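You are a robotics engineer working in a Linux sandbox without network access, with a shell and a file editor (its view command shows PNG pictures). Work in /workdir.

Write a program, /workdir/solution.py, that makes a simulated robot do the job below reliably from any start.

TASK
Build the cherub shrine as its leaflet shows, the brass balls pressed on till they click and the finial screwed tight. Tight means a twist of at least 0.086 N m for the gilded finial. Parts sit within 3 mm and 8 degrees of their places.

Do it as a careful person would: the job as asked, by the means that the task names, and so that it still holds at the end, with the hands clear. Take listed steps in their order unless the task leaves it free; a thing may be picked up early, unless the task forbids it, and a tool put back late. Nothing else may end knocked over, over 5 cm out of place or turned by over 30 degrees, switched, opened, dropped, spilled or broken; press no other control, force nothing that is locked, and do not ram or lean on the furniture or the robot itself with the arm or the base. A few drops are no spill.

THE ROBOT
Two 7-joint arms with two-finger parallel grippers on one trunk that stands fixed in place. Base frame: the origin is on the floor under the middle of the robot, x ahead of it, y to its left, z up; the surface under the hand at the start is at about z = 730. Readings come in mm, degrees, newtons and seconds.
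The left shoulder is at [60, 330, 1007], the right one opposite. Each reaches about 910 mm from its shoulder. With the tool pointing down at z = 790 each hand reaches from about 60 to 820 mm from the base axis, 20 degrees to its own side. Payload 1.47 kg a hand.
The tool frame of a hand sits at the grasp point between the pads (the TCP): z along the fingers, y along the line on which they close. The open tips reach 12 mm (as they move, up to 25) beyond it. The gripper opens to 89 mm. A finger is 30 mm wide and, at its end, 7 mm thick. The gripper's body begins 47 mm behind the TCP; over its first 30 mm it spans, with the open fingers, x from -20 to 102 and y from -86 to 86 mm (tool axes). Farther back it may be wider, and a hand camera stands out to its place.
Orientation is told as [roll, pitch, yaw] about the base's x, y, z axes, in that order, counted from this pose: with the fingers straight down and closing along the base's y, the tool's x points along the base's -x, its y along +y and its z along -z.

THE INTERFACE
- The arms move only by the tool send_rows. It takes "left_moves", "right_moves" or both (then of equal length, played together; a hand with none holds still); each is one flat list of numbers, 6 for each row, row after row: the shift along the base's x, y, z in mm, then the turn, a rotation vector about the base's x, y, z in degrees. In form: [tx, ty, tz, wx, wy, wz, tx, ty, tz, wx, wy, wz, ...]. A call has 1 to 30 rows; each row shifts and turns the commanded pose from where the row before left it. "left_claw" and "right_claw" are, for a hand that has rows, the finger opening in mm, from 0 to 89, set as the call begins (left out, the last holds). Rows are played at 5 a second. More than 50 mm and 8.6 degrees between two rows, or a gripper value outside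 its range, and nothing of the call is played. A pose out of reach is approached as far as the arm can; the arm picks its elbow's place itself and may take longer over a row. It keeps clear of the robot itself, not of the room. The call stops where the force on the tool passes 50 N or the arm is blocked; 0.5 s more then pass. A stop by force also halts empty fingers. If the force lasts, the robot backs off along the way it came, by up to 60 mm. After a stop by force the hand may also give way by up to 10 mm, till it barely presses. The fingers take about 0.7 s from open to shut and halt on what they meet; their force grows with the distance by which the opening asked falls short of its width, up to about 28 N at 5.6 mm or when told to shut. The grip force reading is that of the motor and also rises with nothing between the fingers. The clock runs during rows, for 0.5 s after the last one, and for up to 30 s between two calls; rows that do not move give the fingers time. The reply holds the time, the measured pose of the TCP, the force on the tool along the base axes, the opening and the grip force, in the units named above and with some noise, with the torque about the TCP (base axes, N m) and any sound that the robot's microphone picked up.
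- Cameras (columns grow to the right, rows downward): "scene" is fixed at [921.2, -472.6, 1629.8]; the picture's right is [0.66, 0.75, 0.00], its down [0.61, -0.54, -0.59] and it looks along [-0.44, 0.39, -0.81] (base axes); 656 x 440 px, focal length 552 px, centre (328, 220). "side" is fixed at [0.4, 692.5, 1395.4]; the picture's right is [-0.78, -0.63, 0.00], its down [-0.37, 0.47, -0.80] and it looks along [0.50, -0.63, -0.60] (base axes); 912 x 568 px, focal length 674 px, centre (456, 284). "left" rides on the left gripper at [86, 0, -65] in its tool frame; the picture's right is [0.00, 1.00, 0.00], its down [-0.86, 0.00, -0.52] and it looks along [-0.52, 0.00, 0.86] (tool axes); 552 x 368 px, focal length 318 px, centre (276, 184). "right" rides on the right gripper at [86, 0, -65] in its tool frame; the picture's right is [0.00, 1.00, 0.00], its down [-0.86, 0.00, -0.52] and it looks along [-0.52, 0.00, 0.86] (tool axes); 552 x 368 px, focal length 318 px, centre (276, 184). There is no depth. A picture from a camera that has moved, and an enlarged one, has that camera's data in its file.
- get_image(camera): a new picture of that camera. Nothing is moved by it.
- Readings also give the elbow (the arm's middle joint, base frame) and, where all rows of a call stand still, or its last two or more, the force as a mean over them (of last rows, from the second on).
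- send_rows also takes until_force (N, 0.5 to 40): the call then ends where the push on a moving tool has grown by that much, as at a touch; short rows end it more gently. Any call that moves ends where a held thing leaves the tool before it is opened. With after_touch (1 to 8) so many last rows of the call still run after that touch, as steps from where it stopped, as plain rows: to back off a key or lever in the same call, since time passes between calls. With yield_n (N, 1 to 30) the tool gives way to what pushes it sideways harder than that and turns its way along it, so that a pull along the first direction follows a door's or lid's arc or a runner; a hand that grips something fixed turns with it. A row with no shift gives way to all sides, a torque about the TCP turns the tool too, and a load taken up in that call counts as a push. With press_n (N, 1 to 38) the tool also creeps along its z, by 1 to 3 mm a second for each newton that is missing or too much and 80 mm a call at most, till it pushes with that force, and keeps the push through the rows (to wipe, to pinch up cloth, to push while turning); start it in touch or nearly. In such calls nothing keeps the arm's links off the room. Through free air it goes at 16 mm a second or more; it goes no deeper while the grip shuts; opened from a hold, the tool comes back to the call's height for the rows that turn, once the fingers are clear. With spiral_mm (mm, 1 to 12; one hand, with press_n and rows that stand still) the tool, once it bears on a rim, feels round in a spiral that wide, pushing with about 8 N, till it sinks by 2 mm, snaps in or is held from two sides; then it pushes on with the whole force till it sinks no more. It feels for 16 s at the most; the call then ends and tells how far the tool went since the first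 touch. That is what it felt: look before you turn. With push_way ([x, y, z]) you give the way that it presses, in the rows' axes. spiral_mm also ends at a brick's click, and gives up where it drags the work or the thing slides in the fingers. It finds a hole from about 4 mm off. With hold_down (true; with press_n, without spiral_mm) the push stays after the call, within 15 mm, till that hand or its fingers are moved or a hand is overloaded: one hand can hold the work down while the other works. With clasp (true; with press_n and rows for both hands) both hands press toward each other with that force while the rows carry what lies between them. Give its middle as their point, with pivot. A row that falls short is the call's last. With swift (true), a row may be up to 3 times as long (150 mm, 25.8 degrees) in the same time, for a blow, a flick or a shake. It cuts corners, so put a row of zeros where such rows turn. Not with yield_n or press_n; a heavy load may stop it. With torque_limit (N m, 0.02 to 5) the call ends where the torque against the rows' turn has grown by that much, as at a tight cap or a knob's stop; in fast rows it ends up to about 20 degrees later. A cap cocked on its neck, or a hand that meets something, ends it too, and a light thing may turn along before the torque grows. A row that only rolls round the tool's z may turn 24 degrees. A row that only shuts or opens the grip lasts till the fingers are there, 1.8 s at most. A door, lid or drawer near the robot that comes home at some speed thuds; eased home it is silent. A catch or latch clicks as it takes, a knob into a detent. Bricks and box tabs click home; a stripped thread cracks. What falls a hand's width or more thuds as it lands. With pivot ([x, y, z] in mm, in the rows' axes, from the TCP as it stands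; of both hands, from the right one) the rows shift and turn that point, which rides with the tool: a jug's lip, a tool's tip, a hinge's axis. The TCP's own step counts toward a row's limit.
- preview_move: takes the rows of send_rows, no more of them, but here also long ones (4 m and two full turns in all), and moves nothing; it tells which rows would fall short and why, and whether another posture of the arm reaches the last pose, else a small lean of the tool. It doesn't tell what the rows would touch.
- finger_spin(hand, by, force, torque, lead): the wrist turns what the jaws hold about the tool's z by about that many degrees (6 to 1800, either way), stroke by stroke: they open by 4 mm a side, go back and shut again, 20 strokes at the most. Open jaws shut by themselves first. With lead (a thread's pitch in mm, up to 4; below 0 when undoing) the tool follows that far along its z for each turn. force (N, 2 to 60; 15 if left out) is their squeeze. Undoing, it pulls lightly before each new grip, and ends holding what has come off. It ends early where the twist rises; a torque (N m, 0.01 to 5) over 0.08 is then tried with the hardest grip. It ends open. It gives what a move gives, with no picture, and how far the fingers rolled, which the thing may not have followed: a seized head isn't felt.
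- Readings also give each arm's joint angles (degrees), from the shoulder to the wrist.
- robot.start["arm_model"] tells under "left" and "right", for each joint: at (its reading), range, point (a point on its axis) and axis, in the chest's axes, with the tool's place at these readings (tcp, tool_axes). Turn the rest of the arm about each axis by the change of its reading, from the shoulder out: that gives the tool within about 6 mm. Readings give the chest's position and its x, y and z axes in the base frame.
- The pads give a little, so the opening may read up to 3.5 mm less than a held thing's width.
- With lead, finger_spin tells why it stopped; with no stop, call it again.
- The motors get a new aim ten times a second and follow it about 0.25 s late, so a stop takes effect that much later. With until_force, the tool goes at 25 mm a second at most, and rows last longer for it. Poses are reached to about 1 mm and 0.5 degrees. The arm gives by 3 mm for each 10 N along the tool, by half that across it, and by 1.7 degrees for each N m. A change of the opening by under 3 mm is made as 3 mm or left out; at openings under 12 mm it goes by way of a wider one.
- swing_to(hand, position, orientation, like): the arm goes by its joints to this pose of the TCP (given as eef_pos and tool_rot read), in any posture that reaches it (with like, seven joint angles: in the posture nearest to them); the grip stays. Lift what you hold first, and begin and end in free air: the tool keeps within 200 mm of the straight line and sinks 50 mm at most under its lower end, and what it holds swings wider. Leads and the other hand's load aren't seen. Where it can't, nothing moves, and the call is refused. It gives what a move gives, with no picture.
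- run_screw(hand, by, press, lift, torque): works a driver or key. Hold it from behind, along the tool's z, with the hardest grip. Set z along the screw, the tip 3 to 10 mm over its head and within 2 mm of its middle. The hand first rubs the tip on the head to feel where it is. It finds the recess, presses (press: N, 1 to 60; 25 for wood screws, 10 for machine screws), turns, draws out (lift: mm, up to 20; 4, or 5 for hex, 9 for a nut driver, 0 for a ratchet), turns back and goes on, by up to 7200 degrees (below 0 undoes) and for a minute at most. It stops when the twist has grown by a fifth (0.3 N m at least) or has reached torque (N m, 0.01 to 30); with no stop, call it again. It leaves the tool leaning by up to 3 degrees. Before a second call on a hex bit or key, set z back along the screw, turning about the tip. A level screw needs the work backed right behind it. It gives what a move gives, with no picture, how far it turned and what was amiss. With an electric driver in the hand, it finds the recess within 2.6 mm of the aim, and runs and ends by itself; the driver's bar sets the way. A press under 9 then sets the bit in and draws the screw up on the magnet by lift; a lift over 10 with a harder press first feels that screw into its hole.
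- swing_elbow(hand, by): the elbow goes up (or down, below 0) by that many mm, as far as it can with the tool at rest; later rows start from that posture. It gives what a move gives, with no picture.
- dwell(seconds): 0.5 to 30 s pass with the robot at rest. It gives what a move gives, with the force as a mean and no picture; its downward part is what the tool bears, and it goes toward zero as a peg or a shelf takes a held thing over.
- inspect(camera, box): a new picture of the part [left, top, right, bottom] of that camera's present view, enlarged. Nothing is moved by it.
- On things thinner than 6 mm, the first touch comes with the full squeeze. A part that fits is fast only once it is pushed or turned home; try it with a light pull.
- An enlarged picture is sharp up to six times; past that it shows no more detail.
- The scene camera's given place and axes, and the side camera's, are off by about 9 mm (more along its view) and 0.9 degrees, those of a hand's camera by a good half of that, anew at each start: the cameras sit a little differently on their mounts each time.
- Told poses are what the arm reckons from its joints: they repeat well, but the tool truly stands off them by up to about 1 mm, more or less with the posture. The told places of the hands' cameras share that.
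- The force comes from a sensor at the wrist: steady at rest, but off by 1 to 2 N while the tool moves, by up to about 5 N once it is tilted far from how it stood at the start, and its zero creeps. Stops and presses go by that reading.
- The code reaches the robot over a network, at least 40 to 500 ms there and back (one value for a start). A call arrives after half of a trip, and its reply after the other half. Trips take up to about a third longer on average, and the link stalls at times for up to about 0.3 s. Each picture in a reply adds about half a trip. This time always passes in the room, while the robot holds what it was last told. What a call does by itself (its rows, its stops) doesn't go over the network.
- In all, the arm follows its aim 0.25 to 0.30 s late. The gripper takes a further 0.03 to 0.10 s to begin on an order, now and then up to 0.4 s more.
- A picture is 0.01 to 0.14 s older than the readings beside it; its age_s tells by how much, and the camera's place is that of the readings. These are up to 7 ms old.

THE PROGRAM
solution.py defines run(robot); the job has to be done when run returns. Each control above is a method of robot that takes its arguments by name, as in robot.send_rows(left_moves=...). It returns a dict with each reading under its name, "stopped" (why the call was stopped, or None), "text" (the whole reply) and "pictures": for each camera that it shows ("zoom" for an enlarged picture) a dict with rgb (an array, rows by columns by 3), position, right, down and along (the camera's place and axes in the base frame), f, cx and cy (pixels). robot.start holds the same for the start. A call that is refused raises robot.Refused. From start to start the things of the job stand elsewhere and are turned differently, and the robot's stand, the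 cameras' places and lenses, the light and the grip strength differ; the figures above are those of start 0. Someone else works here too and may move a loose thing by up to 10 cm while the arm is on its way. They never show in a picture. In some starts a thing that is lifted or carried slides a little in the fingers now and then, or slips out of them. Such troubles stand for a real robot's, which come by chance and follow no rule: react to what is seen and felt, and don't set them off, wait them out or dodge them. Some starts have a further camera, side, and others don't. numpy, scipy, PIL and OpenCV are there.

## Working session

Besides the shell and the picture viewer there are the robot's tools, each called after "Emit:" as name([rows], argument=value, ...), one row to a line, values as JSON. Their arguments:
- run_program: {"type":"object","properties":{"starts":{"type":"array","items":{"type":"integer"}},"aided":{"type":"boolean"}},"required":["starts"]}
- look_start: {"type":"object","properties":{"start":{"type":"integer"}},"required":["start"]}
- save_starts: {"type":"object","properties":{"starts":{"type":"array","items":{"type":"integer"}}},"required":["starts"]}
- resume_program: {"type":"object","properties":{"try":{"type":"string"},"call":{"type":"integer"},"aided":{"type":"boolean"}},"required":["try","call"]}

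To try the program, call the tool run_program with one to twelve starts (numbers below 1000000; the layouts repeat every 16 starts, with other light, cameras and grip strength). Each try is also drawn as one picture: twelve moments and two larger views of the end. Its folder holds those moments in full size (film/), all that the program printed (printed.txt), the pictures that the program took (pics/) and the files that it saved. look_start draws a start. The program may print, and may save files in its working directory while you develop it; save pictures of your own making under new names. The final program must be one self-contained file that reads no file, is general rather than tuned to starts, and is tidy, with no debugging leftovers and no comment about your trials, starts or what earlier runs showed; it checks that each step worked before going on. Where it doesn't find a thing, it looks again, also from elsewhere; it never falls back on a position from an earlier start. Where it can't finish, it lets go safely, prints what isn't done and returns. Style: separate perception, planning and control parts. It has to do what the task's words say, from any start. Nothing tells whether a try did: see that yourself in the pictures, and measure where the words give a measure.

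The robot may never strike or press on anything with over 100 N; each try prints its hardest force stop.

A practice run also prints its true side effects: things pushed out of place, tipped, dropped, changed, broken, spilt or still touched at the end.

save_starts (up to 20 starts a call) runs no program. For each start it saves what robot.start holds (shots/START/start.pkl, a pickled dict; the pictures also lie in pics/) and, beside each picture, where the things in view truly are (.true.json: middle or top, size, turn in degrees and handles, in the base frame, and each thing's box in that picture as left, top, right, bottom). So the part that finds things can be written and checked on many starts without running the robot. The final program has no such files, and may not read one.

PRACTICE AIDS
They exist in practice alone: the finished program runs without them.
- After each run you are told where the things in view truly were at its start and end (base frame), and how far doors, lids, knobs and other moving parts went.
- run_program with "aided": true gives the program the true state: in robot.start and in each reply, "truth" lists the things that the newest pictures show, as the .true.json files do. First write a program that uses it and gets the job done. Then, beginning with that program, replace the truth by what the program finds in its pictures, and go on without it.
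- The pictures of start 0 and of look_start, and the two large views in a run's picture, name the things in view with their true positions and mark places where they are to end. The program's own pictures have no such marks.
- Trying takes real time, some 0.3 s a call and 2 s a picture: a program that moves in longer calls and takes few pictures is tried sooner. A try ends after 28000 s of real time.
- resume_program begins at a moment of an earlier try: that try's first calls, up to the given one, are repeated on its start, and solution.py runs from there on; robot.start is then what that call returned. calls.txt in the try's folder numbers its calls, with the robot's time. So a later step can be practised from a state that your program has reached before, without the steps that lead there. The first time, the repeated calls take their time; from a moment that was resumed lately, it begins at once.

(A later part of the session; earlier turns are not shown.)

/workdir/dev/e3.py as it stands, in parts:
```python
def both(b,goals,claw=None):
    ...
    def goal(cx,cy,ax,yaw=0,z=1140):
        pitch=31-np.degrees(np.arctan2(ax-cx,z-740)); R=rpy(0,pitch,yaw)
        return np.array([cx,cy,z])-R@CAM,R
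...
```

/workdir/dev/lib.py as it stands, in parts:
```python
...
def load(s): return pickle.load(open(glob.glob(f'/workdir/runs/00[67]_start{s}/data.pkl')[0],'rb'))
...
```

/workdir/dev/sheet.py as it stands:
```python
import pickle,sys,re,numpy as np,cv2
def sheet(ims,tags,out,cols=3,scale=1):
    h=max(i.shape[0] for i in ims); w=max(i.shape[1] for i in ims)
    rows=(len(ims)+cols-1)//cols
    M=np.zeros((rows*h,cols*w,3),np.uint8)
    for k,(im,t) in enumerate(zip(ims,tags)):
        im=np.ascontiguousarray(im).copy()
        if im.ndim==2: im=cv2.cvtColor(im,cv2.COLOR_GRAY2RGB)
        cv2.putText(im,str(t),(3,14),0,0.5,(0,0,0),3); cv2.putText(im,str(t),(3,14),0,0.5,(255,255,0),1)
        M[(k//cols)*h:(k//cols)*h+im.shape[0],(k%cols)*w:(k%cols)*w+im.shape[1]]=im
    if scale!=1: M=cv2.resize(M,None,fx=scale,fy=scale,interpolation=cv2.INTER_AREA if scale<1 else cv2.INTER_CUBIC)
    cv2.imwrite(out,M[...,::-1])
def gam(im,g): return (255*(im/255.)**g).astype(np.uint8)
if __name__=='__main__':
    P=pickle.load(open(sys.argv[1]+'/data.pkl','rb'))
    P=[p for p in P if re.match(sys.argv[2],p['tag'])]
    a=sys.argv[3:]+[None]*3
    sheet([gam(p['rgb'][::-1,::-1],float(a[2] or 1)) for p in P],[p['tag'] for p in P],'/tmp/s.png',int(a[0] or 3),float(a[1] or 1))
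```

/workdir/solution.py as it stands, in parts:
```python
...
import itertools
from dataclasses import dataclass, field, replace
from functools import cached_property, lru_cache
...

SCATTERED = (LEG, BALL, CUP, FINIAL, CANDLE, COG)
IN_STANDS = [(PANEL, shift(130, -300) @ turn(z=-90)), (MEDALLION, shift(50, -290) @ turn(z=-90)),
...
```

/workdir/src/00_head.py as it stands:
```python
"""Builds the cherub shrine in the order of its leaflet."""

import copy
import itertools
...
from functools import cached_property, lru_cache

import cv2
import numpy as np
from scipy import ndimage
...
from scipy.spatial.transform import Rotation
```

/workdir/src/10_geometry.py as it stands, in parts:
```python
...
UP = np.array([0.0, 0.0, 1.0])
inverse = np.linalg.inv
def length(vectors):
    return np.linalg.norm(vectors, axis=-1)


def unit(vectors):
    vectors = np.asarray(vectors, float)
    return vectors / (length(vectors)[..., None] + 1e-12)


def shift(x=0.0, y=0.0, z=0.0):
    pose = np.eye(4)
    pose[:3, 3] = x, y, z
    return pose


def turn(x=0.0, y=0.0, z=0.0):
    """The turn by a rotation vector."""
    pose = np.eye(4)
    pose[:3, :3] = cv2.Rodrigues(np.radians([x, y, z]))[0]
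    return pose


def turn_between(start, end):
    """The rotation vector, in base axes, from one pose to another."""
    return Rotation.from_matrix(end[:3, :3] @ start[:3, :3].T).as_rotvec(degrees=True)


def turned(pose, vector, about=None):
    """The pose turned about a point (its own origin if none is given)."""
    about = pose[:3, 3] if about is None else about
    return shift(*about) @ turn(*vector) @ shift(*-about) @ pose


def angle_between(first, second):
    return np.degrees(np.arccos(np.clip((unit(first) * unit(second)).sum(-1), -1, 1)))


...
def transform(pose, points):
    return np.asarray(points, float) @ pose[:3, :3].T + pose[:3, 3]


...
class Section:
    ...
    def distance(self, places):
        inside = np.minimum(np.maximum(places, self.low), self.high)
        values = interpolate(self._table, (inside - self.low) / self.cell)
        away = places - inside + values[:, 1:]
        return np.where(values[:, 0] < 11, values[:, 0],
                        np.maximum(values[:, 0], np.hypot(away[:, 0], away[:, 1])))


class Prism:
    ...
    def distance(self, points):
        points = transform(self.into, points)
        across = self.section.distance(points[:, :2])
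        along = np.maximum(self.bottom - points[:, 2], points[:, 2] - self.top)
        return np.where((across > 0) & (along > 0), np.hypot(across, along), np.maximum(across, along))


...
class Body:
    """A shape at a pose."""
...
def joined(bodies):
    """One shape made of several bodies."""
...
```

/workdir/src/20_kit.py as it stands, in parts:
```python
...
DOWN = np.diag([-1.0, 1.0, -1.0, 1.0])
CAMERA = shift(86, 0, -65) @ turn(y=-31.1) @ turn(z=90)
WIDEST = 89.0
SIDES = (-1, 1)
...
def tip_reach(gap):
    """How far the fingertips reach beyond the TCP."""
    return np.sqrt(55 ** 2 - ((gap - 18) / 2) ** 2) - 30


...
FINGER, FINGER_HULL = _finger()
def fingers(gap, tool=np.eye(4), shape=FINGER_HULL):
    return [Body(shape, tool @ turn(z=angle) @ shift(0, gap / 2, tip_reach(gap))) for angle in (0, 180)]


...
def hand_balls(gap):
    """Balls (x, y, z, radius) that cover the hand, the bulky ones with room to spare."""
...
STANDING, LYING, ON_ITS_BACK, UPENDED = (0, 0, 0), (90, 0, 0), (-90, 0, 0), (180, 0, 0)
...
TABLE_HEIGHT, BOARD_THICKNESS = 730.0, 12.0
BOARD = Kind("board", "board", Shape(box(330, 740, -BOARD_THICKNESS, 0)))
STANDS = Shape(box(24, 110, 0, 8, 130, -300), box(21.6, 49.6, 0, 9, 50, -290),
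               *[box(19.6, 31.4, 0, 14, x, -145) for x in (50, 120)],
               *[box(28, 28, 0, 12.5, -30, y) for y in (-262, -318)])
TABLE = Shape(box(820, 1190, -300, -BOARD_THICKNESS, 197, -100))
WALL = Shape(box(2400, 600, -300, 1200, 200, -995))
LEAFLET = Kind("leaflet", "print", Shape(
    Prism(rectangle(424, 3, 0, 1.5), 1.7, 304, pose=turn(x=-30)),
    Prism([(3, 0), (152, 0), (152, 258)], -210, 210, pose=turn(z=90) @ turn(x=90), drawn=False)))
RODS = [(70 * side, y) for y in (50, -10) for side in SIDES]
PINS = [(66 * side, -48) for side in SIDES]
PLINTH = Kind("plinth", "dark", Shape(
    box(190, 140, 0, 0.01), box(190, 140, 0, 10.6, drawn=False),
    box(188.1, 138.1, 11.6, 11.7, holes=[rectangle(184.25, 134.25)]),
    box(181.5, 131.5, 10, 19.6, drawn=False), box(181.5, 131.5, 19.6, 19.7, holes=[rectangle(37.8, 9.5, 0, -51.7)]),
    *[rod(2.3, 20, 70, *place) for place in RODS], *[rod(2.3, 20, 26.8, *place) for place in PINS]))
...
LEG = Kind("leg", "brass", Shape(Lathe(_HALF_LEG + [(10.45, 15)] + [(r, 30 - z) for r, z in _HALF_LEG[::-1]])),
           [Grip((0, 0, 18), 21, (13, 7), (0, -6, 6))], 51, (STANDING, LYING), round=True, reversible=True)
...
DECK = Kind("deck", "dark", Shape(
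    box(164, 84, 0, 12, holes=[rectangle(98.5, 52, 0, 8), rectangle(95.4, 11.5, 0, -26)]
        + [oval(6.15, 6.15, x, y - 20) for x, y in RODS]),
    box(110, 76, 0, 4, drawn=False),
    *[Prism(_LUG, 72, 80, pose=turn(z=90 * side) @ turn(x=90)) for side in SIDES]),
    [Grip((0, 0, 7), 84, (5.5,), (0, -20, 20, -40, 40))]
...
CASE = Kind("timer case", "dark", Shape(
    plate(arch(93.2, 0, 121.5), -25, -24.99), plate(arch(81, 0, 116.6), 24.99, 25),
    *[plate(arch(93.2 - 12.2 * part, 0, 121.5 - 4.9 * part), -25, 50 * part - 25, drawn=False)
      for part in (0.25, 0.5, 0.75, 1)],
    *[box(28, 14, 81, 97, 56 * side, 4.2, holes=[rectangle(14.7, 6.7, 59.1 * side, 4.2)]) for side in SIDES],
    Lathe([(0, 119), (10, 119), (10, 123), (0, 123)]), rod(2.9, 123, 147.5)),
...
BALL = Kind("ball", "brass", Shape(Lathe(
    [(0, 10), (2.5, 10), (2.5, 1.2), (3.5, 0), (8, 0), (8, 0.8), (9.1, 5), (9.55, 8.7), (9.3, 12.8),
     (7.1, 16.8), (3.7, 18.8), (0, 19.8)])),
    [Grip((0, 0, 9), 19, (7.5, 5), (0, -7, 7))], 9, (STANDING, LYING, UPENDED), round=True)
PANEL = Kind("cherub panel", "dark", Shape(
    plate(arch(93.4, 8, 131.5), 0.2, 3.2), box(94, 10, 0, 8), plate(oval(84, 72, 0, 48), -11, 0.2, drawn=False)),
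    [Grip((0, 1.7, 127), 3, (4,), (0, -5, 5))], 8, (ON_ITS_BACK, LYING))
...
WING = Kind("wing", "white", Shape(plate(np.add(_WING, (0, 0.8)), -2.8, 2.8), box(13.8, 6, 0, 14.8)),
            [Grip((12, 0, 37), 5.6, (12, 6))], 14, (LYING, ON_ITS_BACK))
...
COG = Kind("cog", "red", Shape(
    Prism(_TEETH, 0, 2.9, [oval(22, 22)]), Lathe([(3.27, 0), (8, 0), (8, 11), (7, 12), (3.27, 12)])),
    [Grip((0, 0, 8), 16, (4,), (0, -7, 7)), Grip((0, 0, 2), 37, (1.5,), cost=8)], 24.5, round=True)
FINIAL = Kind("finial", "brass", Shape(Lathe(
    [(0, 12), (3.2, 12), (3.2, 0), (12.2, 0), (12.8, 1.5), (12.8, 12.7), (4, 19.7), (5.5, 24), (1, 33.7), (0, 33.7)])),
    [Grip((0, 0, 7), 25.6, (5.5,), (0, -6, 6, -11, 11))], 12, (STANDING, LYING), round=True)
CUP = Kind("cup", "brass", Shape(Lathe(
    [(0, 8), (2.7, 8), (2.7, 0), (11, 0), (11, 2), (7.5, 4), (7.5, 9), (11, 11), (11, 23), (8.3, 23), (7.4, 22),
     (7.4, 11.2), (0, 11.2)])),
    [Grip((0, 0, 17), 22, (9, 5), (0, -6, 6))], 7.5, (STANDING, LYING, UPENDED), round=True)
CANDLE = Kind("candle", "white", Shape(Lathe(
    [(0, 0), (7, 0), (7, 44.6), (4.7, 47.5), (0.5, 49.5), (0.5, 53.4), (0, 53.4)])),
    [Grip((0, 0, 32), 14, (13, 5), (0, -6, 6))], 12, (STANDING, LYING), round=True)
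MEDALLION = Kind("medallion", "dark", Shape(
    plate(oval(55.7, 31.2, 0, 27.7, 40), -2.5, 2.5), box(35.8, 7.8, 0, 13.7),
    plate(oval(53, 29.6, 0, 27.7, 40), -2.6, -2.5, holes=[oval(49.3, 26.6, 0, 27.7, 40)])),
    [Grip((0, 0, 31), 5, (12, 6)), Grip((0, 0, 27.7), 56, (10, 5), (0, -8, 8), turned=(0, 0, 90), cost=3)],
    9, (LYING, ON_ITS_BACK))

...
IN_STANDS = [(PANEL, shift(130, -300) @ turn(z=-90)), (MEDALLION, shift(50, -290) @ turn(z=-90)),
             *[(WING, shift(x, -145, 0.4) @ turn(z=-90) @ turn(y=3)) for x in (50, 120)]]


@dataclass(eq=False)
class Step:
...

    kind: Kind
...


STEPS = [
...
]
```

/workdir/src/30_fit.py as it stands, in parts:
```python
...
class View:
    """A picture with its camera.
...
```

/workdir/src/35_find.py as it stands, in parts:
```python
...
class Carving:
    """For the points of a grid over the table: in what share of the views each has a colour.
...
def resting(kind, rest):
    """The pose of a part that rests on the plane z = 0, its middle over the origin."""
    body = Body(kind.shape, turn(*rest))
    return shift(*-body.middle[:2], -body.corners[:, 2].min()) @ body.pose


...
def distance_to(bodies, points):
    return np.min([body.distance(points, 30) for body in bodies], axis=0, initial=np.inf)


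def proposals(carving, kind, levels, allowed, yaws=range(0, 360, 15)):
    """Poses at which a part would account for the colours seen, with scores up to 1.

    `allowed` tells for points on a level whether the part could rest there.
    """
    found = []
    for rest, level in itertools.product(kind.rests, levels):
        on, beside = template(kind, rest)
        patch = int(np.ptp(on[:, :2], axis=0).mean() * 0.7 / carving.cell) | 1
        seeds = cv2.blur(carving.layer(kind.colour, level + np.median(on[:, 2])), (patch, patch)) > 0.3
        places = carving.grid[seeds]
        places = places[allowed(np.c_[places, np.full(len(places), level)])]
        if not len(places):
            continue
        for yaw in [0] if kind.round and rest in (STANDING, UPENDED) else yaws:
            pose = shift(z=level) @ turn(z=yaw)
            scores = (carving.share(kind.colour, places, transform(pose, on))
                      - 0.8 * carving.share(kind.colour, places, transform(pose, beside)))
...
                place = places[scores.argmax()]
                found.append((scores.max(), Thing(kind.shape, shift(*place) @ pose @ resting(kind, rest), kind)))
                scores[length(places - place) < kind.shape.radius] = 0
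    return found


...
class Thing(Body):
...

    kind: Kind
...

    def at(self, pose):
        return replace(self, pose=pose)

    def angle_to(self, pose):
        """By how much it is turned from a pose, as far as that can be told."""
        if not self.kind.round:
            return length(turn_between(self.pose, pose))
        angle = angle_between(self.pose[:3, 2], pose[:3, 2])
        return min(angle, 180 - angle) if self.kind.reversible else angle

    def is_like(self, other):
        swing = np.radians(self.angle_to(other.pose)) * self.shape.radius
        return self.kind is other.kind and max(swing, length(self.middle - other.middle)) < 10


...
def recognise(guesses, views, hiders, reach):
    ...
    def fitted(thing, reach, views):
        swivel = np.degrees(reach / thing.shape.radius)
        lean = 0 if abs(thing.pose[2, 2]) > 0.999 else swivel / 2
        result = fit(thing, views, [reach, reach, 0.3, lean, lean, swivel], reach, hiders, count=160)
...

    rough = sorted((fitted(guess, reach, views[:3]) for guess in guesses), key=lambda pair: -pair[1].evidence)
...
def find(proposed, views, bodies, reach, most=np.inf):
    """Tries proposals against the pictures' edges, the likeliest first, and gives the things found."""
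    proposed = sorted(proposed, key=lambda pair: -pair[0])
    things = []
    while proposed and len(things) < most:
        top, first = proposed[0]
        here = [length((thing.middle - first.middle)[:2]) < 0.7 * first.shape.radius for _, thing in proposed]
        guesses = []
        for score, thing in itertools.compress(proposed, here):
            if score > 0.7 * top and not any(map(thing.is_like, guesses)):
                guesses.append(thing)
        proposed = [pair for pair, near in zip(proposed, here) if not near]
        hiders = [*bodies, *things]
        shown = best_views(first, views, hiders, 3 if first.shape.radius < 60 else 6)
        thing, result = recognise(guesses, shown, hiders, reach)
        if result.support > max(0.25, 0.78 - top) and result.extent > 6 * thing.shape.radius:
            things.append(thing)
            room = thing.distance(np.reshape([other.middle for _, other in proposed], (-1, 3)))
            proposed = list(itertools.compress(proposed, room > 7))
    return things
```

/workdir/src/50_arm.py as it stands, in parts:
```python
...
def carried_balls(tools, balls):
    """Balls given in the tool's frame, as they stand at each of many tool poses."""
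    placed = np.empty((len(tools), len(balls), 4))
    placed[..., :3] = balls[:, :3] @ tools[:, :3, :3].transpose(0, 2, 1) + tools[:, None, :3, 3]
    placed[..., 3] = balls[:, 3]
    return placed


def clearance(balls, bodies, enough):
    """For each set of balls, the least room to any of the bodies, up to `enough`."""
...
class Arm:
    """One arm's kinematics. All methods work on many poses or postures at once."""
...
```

View /tmp/s.png

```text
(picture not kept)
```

```bash
cd /workdir; df -h . | tail -1
python3 - <<'E'
p='src/35_find.py'; s=open(p).read()
s=s.replace("axis=0).min() * 0.7 / carving.cell","axis=0).mean() * 0.7 / carving.cell").replace("(patch, patch)) > 0.33","(patch, patch)) > 0.3")
s=s.replace("while scores.max() > 0.25:","while scores.max() > 0.28:")
s=s.replace('''    """A body of a known kind."""

    kind: Kind
''','''    """A body of a known kind, and how well the pictures bore it out."""

    kind: Kind
    support: float = 1.0
''')
s=s.replace("        return thing.at(result.pose), result\n","        return replace(thing, pose=result.pose, support=result.support), result\n")
s=s.replace("        DEBUG.append((top, thing, result, len(guesses), shown))\n","").replace("DEBUG=[]\n","")
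s=s.replace("if result.support > 0.25 and","if result.support > max(0.25, 0.78 - top) and")
open(p,'w').write(s)

p='src/20_kit.py'; s=open(p).read()
a=s.index("SCATTERED =")
s=s[:a]+'''LARGE = (PLINTH, DECK, CASE)
SMALL = (LEG, BALL, CUP, FINIAL, CANDLE, COG)
IN_STANDS = [(PANEL, shift(130, -300) @ turn(z=-90)), (MEDALLION, shift(50, -290) @ turn(z=-90)),
             *[(WING, shift(x, -145, 0.4) @ turn(z=-90) @ turn(y=3)) for x in (50, 120)]]


@dataclass(eq=False)
class Step:
    """A part, its seat as told from the plinth, and the number of the step whose part guides it."""

    kind: Kind
    seat: np.ndarray
    host: int = 0


STEPS = [
    Step(PLINTH, np.eye(4)),
    *[Step(LEG, shift(*place, 20)) for place in RODS],
    Step(DECK, shift(0, 20, 50)),
    *[Step(BALL, shift(*place, 62)) for place in RODS],
    Step(CASE, shift(0, 28, 54), 5),
    Step(PANEL, shift(0, -6, 54), 5),
    Step(WING, shift(59.1, 32.2, 137), 10),
    Step(WING, shift(-59.1, 32.2, 137) @ turn(z=180), 10),
    Step(COG, shift(0, 28, 177), 10),
    Step(FINIAL, shift(0, 28, 189), 10),
    *[Step(CUP, shift(*place, 20)) for place in PINS],
    *[Step(CANDLE, shift(*place, 31.2), host) for place, host in zip(PINS, (16, 17))],
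    Step(MEDALLION, shift(0, -51.7, 11)),
]
'''
open(p,'w').write(s)
E
cat > src/40_scene.py <<'E'
# ---------------------------------------------------------------------------
# Perception: what stands where
# ---------------------------------------------------------------------------

LEVELS = (TABLE_HEIGHT, TABLE_HEIGHT + BOARD_THICKNESS)


def camera_mount(shots):
    """Where a hand's camera truly sits on it, from pictures of its fingers at known gaps."""
    poses, weights = [], []
    for picture, gap in shots:
        body = Body(joined(fingers(gap, shape=FINGER)), np.eye(4))
        view = View(picture, CAMERA, doubt=0)
        for reach in (5, 2, 0.4):
            result = fit(body, [view], [3, 3, 3, 0.6, 0.6, 0.6], reach, count=700)
            body.pose = result.pose
        poses.append(np.r_[result.pose[:3, 3], turn_between(np.eye(4), result.pose)])
        weights.append(result.support ** 4)
    mean = np.average(poses, 0, weights)
    return inverse(shift(*mean[:3]) @ turn(*mean[3:])) @ CAMERA


def find_bench(views):
    """The scene with its board and its leaflet, or None if the views don't show both."""
    carving = Carving(views, [], (100, -800), (1300, 800), 8)
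    boards = proposals(carving, BOARD, LEVELS[:1], lambda points: points[:, 0] < 900, range(-20, 21, 4))
    for board in find(boards, views, [], 8, most=1):
        def behind(points):
            return (abs(transform(inverse(board.pose), points)[:, :2] - (340, 0)) < (110, 300)).all(1)

        leaflets = proposals(carving, LEAFLET, LEVELS[:1], behind, range(-120, -59, 4))
        for leaflet in find(leaflets, views, [], 6, most=1):
            return Scene(board, leaflet)
    return None


class Scene:
    """The bench, the loose parts, and the shrine: its plinth and the parts seated so far."""

    def __init__(self, board, leaflet):
        self.board, self.leaflet = board, leaflet
        self.table, self.stands, self.wall = (Body(shape, board.pose) for shape in (TABLE, STANDS, WALL))
        self.loose, self.shrine = [], []

    def bodies(self, without=()):
        bodies = (self.table, self.board, self.stands, self.wall, self.leaflet, *self.shrine, *self.loose)
        return [body for body in bodies if body not in without]

    def hiders(self, without=()):
        return self.bodies((self.table, self.wall, *without))

    def seat(self, step):
        """The step's part as it is to sit on the shrine."""
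        host = step.host if step.host < len(self.shrine) else 0
        return Thing(step.kind.shape, self.shrine[host].pose @ inverse(STEPS[host].seat) @ step.seat, step.kind)

    def surplus(self, held=()):
        """For each kind, how many more of it are known than the steps to come need."""
        counts = Counter(thing.kind for thing in (*self.loose, *held))
        counts.subtract(step.kind for step in STEPS[len(self.shrine):])
        return counts

    def take_stock(self, views, centre, radius):
        """Finds anew the loose parts within a radius of a point."""
        def within(points):
            return length((points - centre)[..., :2]) < radius

        def allowed(points):
            return (within(points) & (abs(distance_to([self.table, self.board], points)) < 6)
                    & (distance_to([self.board, self.leaflet, *self.shrine, *self.loose], points + 3 * UP) > 0)
                    & (self.wall.distance(points) > 40))

        self.loose = [thing for thing in self.loose if not within(thing.middle)]
        fallen = []
        for kind, pose in IN_STANDS:
            guess = Thing(kind.shape, self.board.pose @ pose, kind)
            if within(guess.middle) and self.surplus()[kind] < 0:
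                self.loose += find([(0.38, guess)], views, self.hiders(), 4)
        low, high = self.table.bounds
        low, high = np.maximum(low - 80, centre - radius - 120)[:2], np.minimum(high + 80, centre + radius + 120)[:2]
        for kinds, cell, turns in ((LARGE, 4, 10), (SMALL, 2, 20)):
            carving = Carving(views, [self.leaflet, *self.shrine, *self.loose], low, high, cell)
            needed = {step.kind for step in STEPS[len(self.shrine):]}
            proposed = [pair for kind in kinds if kind in needed
                        for pair in proposals(carving, kind, LEVELS, allowed, range(0, 360, turns))]
            self.loose += find(proposed, views, self.hiders(), 1.25 * cell)
        plinths = [thing for thing in self.loose if thing.kind is PLINTH]
        if plinths:
            self.shrine = [max(plinths, key=lambda thing: thing.support)]
            self.loose = [thing for thing in self.loose if thing not in plinths]
E
cat > src/55_grasp.py <<'E'
# ---------------------------------------------------------------------------
# Planning: grasps, and the moves that bring a part to its seat
# ---------------------------------------------------------------------------

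TILTS = (0, *[side * tilt for tilt in (10, 20, 30, 45, 60, 90, 120, 150) for side in SIDES])
STANDOFF = 70.0
LIFT = 35.0
REGRASP_COST = 25.0


@dataclass(eq=False)
class Grasp:
    """The tool's pose in a part's frame, and the width that it holds."""

    tool: np.ndarray
    width: float
    cost: float

    @property
    def opening(self):
        return min(self.width + 11, WIDEST)


@lru_cache(maxsize=None)
def grasps_of(kind):
    grasps = []
    for grip in kind.grips:
        for flip, tilt, depth, aside in itertools.product([0] if kind.round else [0, 180], TILTS, grip.depths, grip.asides):
            tool = (shift(*grip.centre) @ turn(*grip.turned) @ turn(z=flip) @ DOWN @ turn(y=tilt)
                    @ shift(aside, 0, depth - tip_reach(grip.width)))
            balls = carried_balls(tool[None], hand_balls(grip.width + 5))
            if clearance(balls, [Body(kind.shape, np.eye(4))], 1) > 0.7:
                grasps.append(Grasp(tool, grip.width, grip.cost + 3 * grip.depths.index(depth) + 0.4 * abs(aside)))
    return grasps


def equivalents(thing):
    """The poses that a part can be said to have, given its symmetry."""
    if not thing.kind.round:
        return thing.pose[None]
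    poses = []
    for pose in [thing.pose, thing.pose @ turned(np.eye(4), (180, 0, 0), thing.shape.middle)][:1 + thing.kind.reversible]:
        row, step = (0, 15) if abs(pose[2, 2]) > 0.9 else (2, 180)
        first = np.degrees(np.arctan2(pose[row, 1], pose[row, 0]))
        poses += [pose @ turn(z=first + spin) for spin in range(0, 360, step)]
    return np.array(poses)


def strain(spare):
    """The cost of coming near the end of an arm's range."""
    return np.where(spare > 3, 60 / np.clip(spare, 3, 30) - 2, np.inf)


def access(arm, thing, bodies, rise=LIFT):
    """For each grasp of a part: the cost of the arm's holding it so where it is, and the tool's pose.

    The hand comes or goes along its fingers when empty, and straight up or down with the part.
    """
    grasps = grasps_of(thing.kind)
    tools = equivalents(thing) @ np.array([grasp.tool for grasp in grasps])[:, None]
    openings = np.repeat([grasp.opening for grasp in grasps], tools.shape[1])
    flat = tools.reshape(-1, 4, 4)
    lean = angle_between(flat[:, :3, 2], -UP)
    costs = np.where(lean < 65, 0.1 * lean, np.inf)
    strains, rooms = np.zeros(len(flat)), np.full(len(flat), 8.0)
    for back, up in ((0, 0), (STANDOFF, 0), (0, rise), (0, 7), (STANDOFF / 3, 0), (0, rise / 2)):
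        live = np.flatnonzero(np.isfinite(costs))
        poses = shift(z=up) @ flat[live] @ shift(z=-back)
        postures, spare = arm.postures(poses)
        strains[live] = np.maximum(strains[live], strain(spare))
        room = np.where(spare > 3, 8.0, 0)
        for opening in set(openings[live]):
            same = (openings[live] == opening) & (room > 0)
            balls = np.concatenate([carried_balls(poses[same], hand_balls(opening)), arm.balls(postures[same])], 1)
            room[same] = clearance(balls, bodies, 8 if back or up else 1)
        costs[live[room < 0.8]] = np.inf
        if back or up:
            rooms[live] = np.clip(room, 0.8, rooms[live])
    costs = (costs + strains + 24 / rooms - 3).reshape(tools.shape[:2])
    return costs.min(1), tools[range(len(tools)), costs.argmin(1)]


@dataclass
class Move:
    """One arm takes a part and leaves it as `goal`."""

    cost: float
    arm: Arm
    thing: Thing
    goal: Thing
    grasp: Grasp
    pick: np.ndarray
    place: np.ndarray


def free_places(scene, thing, count):
    """Places on the board, apart from each other, with room to set a part down and take it again."""
    margin = 0.7 * thing.shape.radius + 25
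    axes = [np.arange(-half + margin, half - margin, 12) for half in BOARD.shape.high[:2]]
    places = transform(scene.board.pose, np.stack(np.meshgrid(*axes, 0), -1).reshape(-1, 3))
    others = scene.hiders([scene.board, thing])
    room = np.min([body.distance(places + 8 * UP, 1) for body in others], axis=0) - 0.8 * thing.shape.radius
    others += [scene.seat(step) for step in STEPS[len(scene.shrine):]]
    headroom = np.min([body.distance(places + 120 * UP, 1) for body in others], axis=0)
    merits = np.minimum(room, 50) + 0.4 * np.minimum(headroom, 150) - 0.08 * length(places[:, :2] - (470, 0))
    merits[room < 12] = -np.inf
    chosen = []
    while len(chosen) < count and np.isfinite(merits.max()):
        chosen.append(places[merits.argmax()])
        merits[length(places - chosen[-1]) < 110] = -np.inf
    return chosen


class Planner:
    """Finds moves in the scene as it stands."""

    def __init__(self, scene, arms):
        self.scene, self.arms, self._known = scene, arms, {}

    def _access(self, arm, thing, lifted, rise):
        if (arm, thing) not in self._known:
            bodies = self.scene.bodies([lifted]) + [other.parked for other in self.arms if other is not arm]
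            self._known[arm, thing] = access(arm, thing, bodies, rise)
        return self._known[arm, thing]

    def move(self, part, start, goal, rise=LIFT):
        """The cheapest single move of a part from one pose to another."""
        grasps, moves = grasps_of(part.kind), []
        for arm in self.arms:
            taking, picks = self._access(arm, start, part, LIFT)
            leaving, places = self._access(arm, goal, part, rise)
            costs = taking + leaving + [grasp.cost for grasp in grasps]
            if rise > LIFT:
                lean = angle_between(places[:, :3, 2], -UP)
                costs += 0.012 * lean ** 2
                if part.kind is FINIAL:
                    costs[(lean > 3) | (length((places[:, :3, 3] - goal.middle)[:, :2]) > 2)] = np.inf
            best = costs.argmin()
            moves.append(Move(costs[best], arm, start, goal, grasps[best], picks[best], places[best]))
        return min(moves, key=lambda move: move.cost)

    def stopovers(self, part, rest):
        """The part as it could be set down on the way."""
        yaws = [0] if part.kind.round and rest == STANDING else range(0, 360, 30)
        return [part.at(shift(*place) @ turn(z=yaw) @ resting(part.kind, rest))
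                for place in free_places(self.scene, part, 3) for yaw in yaws]

    def towards(self, parts, seat):
        """The first move on the cheapest way of any of the parts to a seat, with the whole way's cost."""
        rise = seat.kind.engagement + LIFT
        ways = [self.move(part, part, seat, rise) for part in parts]
        if min(way.cost for way in ways) > REGRASP_COST + 10 and STANDING in seat.kind.rests:
            for stopover, part in itertools.product(self.stopovers(parts[0], STANDING), parts):
                first = self.move(part, part, stopover)
                ways.append(replace(first, cost=first.cost + REGRASP_COST + self.move(part, stopover, seat, rise).cost))
        return min(ways, key=lambda way: way.cost)


def tool_for(held, goal, near):
    """The tool's pose, close to `near`, that brings a part held in its frame to a goal."""
    if not held.kind.round:
        return goal.pose @ inverse(held.pose)
    axis, wanted = (near @ held.pose)[:3, 2], goal.pose[:3, 2]
    if held.kind.reversible and axis @ wanted < 0:
        axis = -axis
    tool = turned(near, unit(np.cross(axis, wanted)) * angle_between(axis, wanted))
    return shift(*goal.middle - transform(tool, held.middle)) @ tool
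E
cat > src/58_route.py <<'E'
# ---------------------------------------------------------------------------
# Planning: ways through free air, and places to look from
# ---------------------------------------------------------------------------

MARGIN = 25.0


def load_balls(gap, held):
    """Balls that cover the hand and the part in it, in the tool's frame."""
    if held is None:
        return hand_balls(round(gap))
    axes = [np.linspace(low, high, int((high - low) / 30) + 2) for low, high in zip(held.shape.low, held.shape.high)]
    points = transform(held.pose, np.stack(np.meshgrid(*axes), -1).reshape(-1, 3))
    return np.r_[hand_balls(round(gap)), np.c_[points, np.ones(len(points))]]


def room_at(arm, postures, load, bodies):
    balls = np.concatenate([carried_balls(arm.tools(postures), load), arm.balls(postures)], 1)
    return clearance(balls, bodies, MARGIN)


def swing_is_clear(arm, start, end, load, bodies):
    """Whether the joints can go straight from one posture to another; near its ends the way may be tight."""
    postures = np.linspace(start, end, int(abs(end - start) @ (5, 5, 3, 4, 2, 2, 1) / 6) + 3)
    places, room = arm.tools(postures)[:, :3, 3], room_at(arm, postures, load, bodies)
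    needed = np.min([room[index] + 0.2 * length(places - places[index]) for index in (0, -1)], axis=0)
    bulge = length(places - np.linspace(places[0], places[-1], len(places))).max()
    sag = places[[0, -1], 2].min() - places[:, 2].min()
    return bulge < 170 and sag < 35 and (room > np.minimum(needed, MARGIN) - 3).all()


def route(arm, start, goal, load, bodies):
    """The poses through which an arm can swing from a posture to a goal, or None."""
    here = arm.tools(start[None])[0]
    halfway = arm.tools((start + arm.postures(goal[None])[0]) / 2)[0]
    poses = [here, goal]
    for pose, up, inward in itertools.product((here, goal, halfway), (0, 40, 90, 160, 250), (-90, 0, 70, 160)):
        poses.append(shift(*up * UP + inward * unit((arm.shoulder - pose[:3, 3]) * (1, 1, 0))) @ pose)
    poses += [pose @ shift(z=-back) for pose in (here, goal) for back in (60, 130)]
    poses = np.array(poses + [arm.rest])
    postures, spare = arm.postures(poses)
    postures[0] = start
    usable = (spare > 3) & (room_at(arm, postures, load, bodies) >= MARGIN) | (np.arange(len(poses)) < 2)
    poses, postures = poses[usable], postures[usable]
    places = poses[:, :3, 3]
    times = 1.3 + abs(postures[:, None] - postures).max(-1) / 55 + length(places[:, None] - places) / 200
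    checked = set()
    while True:
        totals, next_of = csgraph.dijkstra(times, indices=1, return_predecessors=True)
        if np.isinf(totals[0]):
            return None
        stops = [0]
        while stops[-1] != 1:
            stops.append(next_of[stops[-1]])
        for leg in zip(stops, stops[1:]):
            if leg not in checked and not swing_is_clear(arm, *postures[list(leg)], load, bodies):
                times[leg] = times[leg[::-1]] = np.inf
                break
            checked.add(leg)
        else:
            return poses[stops[1:]]


def viewpoint(arm, start, point, distance, load, bodies, earlier=()):
    """The cost and the tool's pose of the best look down at a point, from elsewhere than the earlier eyes."""
    slants = [(0, 0)] + list(itertools.product((15, 30, 45), range(0, 360, 45)))
    cameras = np.array([shift(*point) @ turn(z=bearing) @ turn(y=slant) @ turn(z=roll - bearing) @ DOWN @ shift(z=-distance)
                        for slant, bearing in slants for roll in range(0, 360, 30)])
    tools, eyes = cameras @ inverse(CAMERA), cameras[:, :3, 3]
    postures, spare = arm.postures(tools)
    costs = strain(spare) + 0.2 * angle_between(eyes - point, UP) + abs(postures - start).max(1) / 55
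    for eye in earlier:
        costs += 0.6 * np.maximum(30 - angle_between(eyes - point, eye - point), 0)
    sights = np.linspace(point + 40 * unit(eyes - point), eyes, 12, axis=1)
    costs += 15 - clearance(np.dstack([sights, np.zeros(sights.shape[:2])]), bodies, 15)
    costs[room_at(arm, postures, load, bodies) < MARGIN] = np.inf
    return costs.min(), tools[costs.argmin()]
E
python3 - <<'E'
p='src/00_head.py'; s=open(p).read()
s=s.replace("from dataclasses import dataclass, field, replace","from collections import Counter\nfrom dataclasses import dataclass, replace").replace("from scipy.spatial","from scipy.sparse import csgraph\nfrom scipy.spatial")
open(p,'w').write(s)
E
cd dev; cat > /tmp/x.py <<'E'
from lib import *
D=load(16); print(D['start'].keys())
for s in('left','right'):
    a=Arm(s,D['start']); print(a.limits,a.shoulder,a._upper,a._lower,a._last,a._roll)
    for T in (shift(285,425*np.sign(a.shoulder[1]),1130)@turn(z=180)@DOWN,shift(240,330*np.sign(a.shoulder[1]),760)@turn(z=180)@DOWN):
        q,sp=a.postures(T[None]); print(q,sp); b=a.balls(q)[0]; print(b.round().tolist())
print(D['start']['text'][:1500])
E
python3 - < /tmp/x.py
```

```text
/dev/vda        252G  2.9G   79G   4% /
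dict_keys(['stopped', 'text', 'time_s', 'left_eef_pos', 'left_tool_rot', 'left_force', 'left_wrist_torque', 'left_finger_gap', 'left_grip_force', 'left_joint angles', 'left_elbow', 'right_eef_pos', 'right_tool_rot', 'right_force', 'right_wrist_torque', 'right_finger_gap', 'right_grip_force', 'right_joint angles', 'right_elbow', 'chest position', 'chest axes', 'truth', 'arm_model'])
[[-175. -116. -175.   -3. -175.  -95. -175.]
 [ 175.  118.  175.  181.  175.  178.  175.]] [  59.77  329.82 1007.  ] (52.512128202059586+293.02925285561446j) (77.47288053018372-342.53756784336474j) (75.92161141899425-246.8847598615787j) 179.98161559793644
[[-22.91 -43.02   0.   125.81   0.    97.2  -22.93]] [55.19]
[[60.0, 330.0, 1007.0, 85.0], [-3.0, 303.0, 1080.0, 85.0], [-66.0, 277.0, 1153.0, 85.0], [-89.0, 267.0, 1257.0, 95.0], [-51.0, 283.0, 1333.0, 65.0], [32.0, 318.0, 1352.0, 65.0], [105.0, 349.0, 1362.0, 70.0], [231.0, 359.0, 1377.0, 52.0], [176.0, 335.0, 1369.0, 52.0], [199.0, 432.0, 1377.0, 52.0], [145.0, 409.0, 1369.0, 52.0], [285.0, 425.0, 1377.0, 55.0], [285.0, 425.0, 1342.0, 55.0]]
[[  -0.06  -32.66    0.   -173.02    0.     25.67   -0.07]] [-170.02]
[[60.0, 330.0, 1007.0, 85.0], [6.0, 330.0, 1091.0, 85.0], [-48.0, 330.0, 1175.0, 85.0], [-54.0, 330.0, 1282.0, 95.0], [31.0, 330.0, 1267.0, 65.0], [77.0, 330.0, 1187.0, 65.0], [112.0, 330.0, 1115.0, 70.0], [164.0, 290.0, 1007.0, 52.0], [138.0, 290.0, 1061.0, 52.0], [164.0, 370.0, 1007.0, 52.0], [138.0, 370.0, 1061.0, 52.0], [240.0, 330.0, 1007.0, 55.0], [240.0, 330.0, 972.0, 55.0]]
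[[-175. -116. -175.   -3. -175.  -95. -175.]
 [ 175.  118.  175.  181.  175.  178.  175.]] [  60.03 -330.18 1007.  ] (52.43918378940964+293.01974877130647j) (77.48970896396833-342.46871454639586j) (75.97115567130777-246.79144688032488j) 179.96482667266284
[[-22.86 -43.08   0.   125.85   0.    97.23 -22.82]] [55.15]
[[60.0, -330.0, 1007.0, 85.0], [-3.0, -304.0, 1080.0, 85.0], [-66.0, -277.0, 1153.0, 85.0], [-89.0, -267.0, 1257.0, 95.0], [-52.0, -283.0, 1333.0, 65.0], [32.0, -318.0, 1352.0, 65.0], [105.0, -349.0, 1362.0, 70.0], [199.0, -432.0, 1377.0, 52.0], [145.0, -409.0, 1369.0, 52.0], [231.0, -359.0, 1377.0, 52.0], [176.0, -335.0, 1369.0, 52.0], [285.0, -425.0, 1377.0, 55.0], [285.0, -425.0, 1342.0, 55.0]]
[[   0.06  -32.7     0.   -172.96    0.     25.67    0.09]] [-169.96]
[[60.0, -330.0, 1007.0, 85.0], [6.0, -330.0, 1091.0, 85.0], [-48.0, -330.0, 1175.0, 85.0], [-54.0, -330.0, 1282.0, 95.0], [31.0, -330.0, 1267.0, 65.0], [77.0, -330.0, 1187.0, 65.0], [112.0, -330.0, 1115.0, 70.0], [164.0, -370.0, 1007.0, 52.0], [138.0, -370.0, 1061.0, 52.0], [164.0, -290.0, 1007.0, 52.0], [138.0, -290.0, 1061.0, 52.0], [240.0, -330.0, 1007.0, 55.0], [240.0, -330.0, 972.0, 55.0]]
time_s: 0.0
left_eef_pos: [363.7, 145.4, 1089.3]
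left_tool_rot: [0.0, 0.0, 0.0]
left_force: [0.0, 0.0, 0.0]
left_wrist_torque: [0.0, 0.0, 0.0]
left_finger_gap: 88.9
left_grip_force: 0.1
left_joint angles: [61.4, -26.2, -23.0, 119.7, -10.0, 84.8, -138.6]
left_elbow: [36.9, 416.0, 1291.1]
right_eef_pos: [414.0, -273.4, 1051.9]
right_tool_rot: [0.0, 0.0, 0.0]
right_force: [0.0, 0.0, 0.0]
right_wrist_torque: [0.0, 0.0, 0.0]
right_finger_gap: 88.9
right_grip_force: 0.0
right_joint angles: [86.0, -49.5, -51.6, 123.0, -36.6, 92.5, -135.1]
right_elbow: [86.9, -534.0, 1222.1]
chest position: [-0.1, -0.2, 1007.0]
chest axes: [[1.0, 0.0004, 0.0], [-0.0004, 1.0, 0.0], [0.0, 0.0, 1.0]]
```

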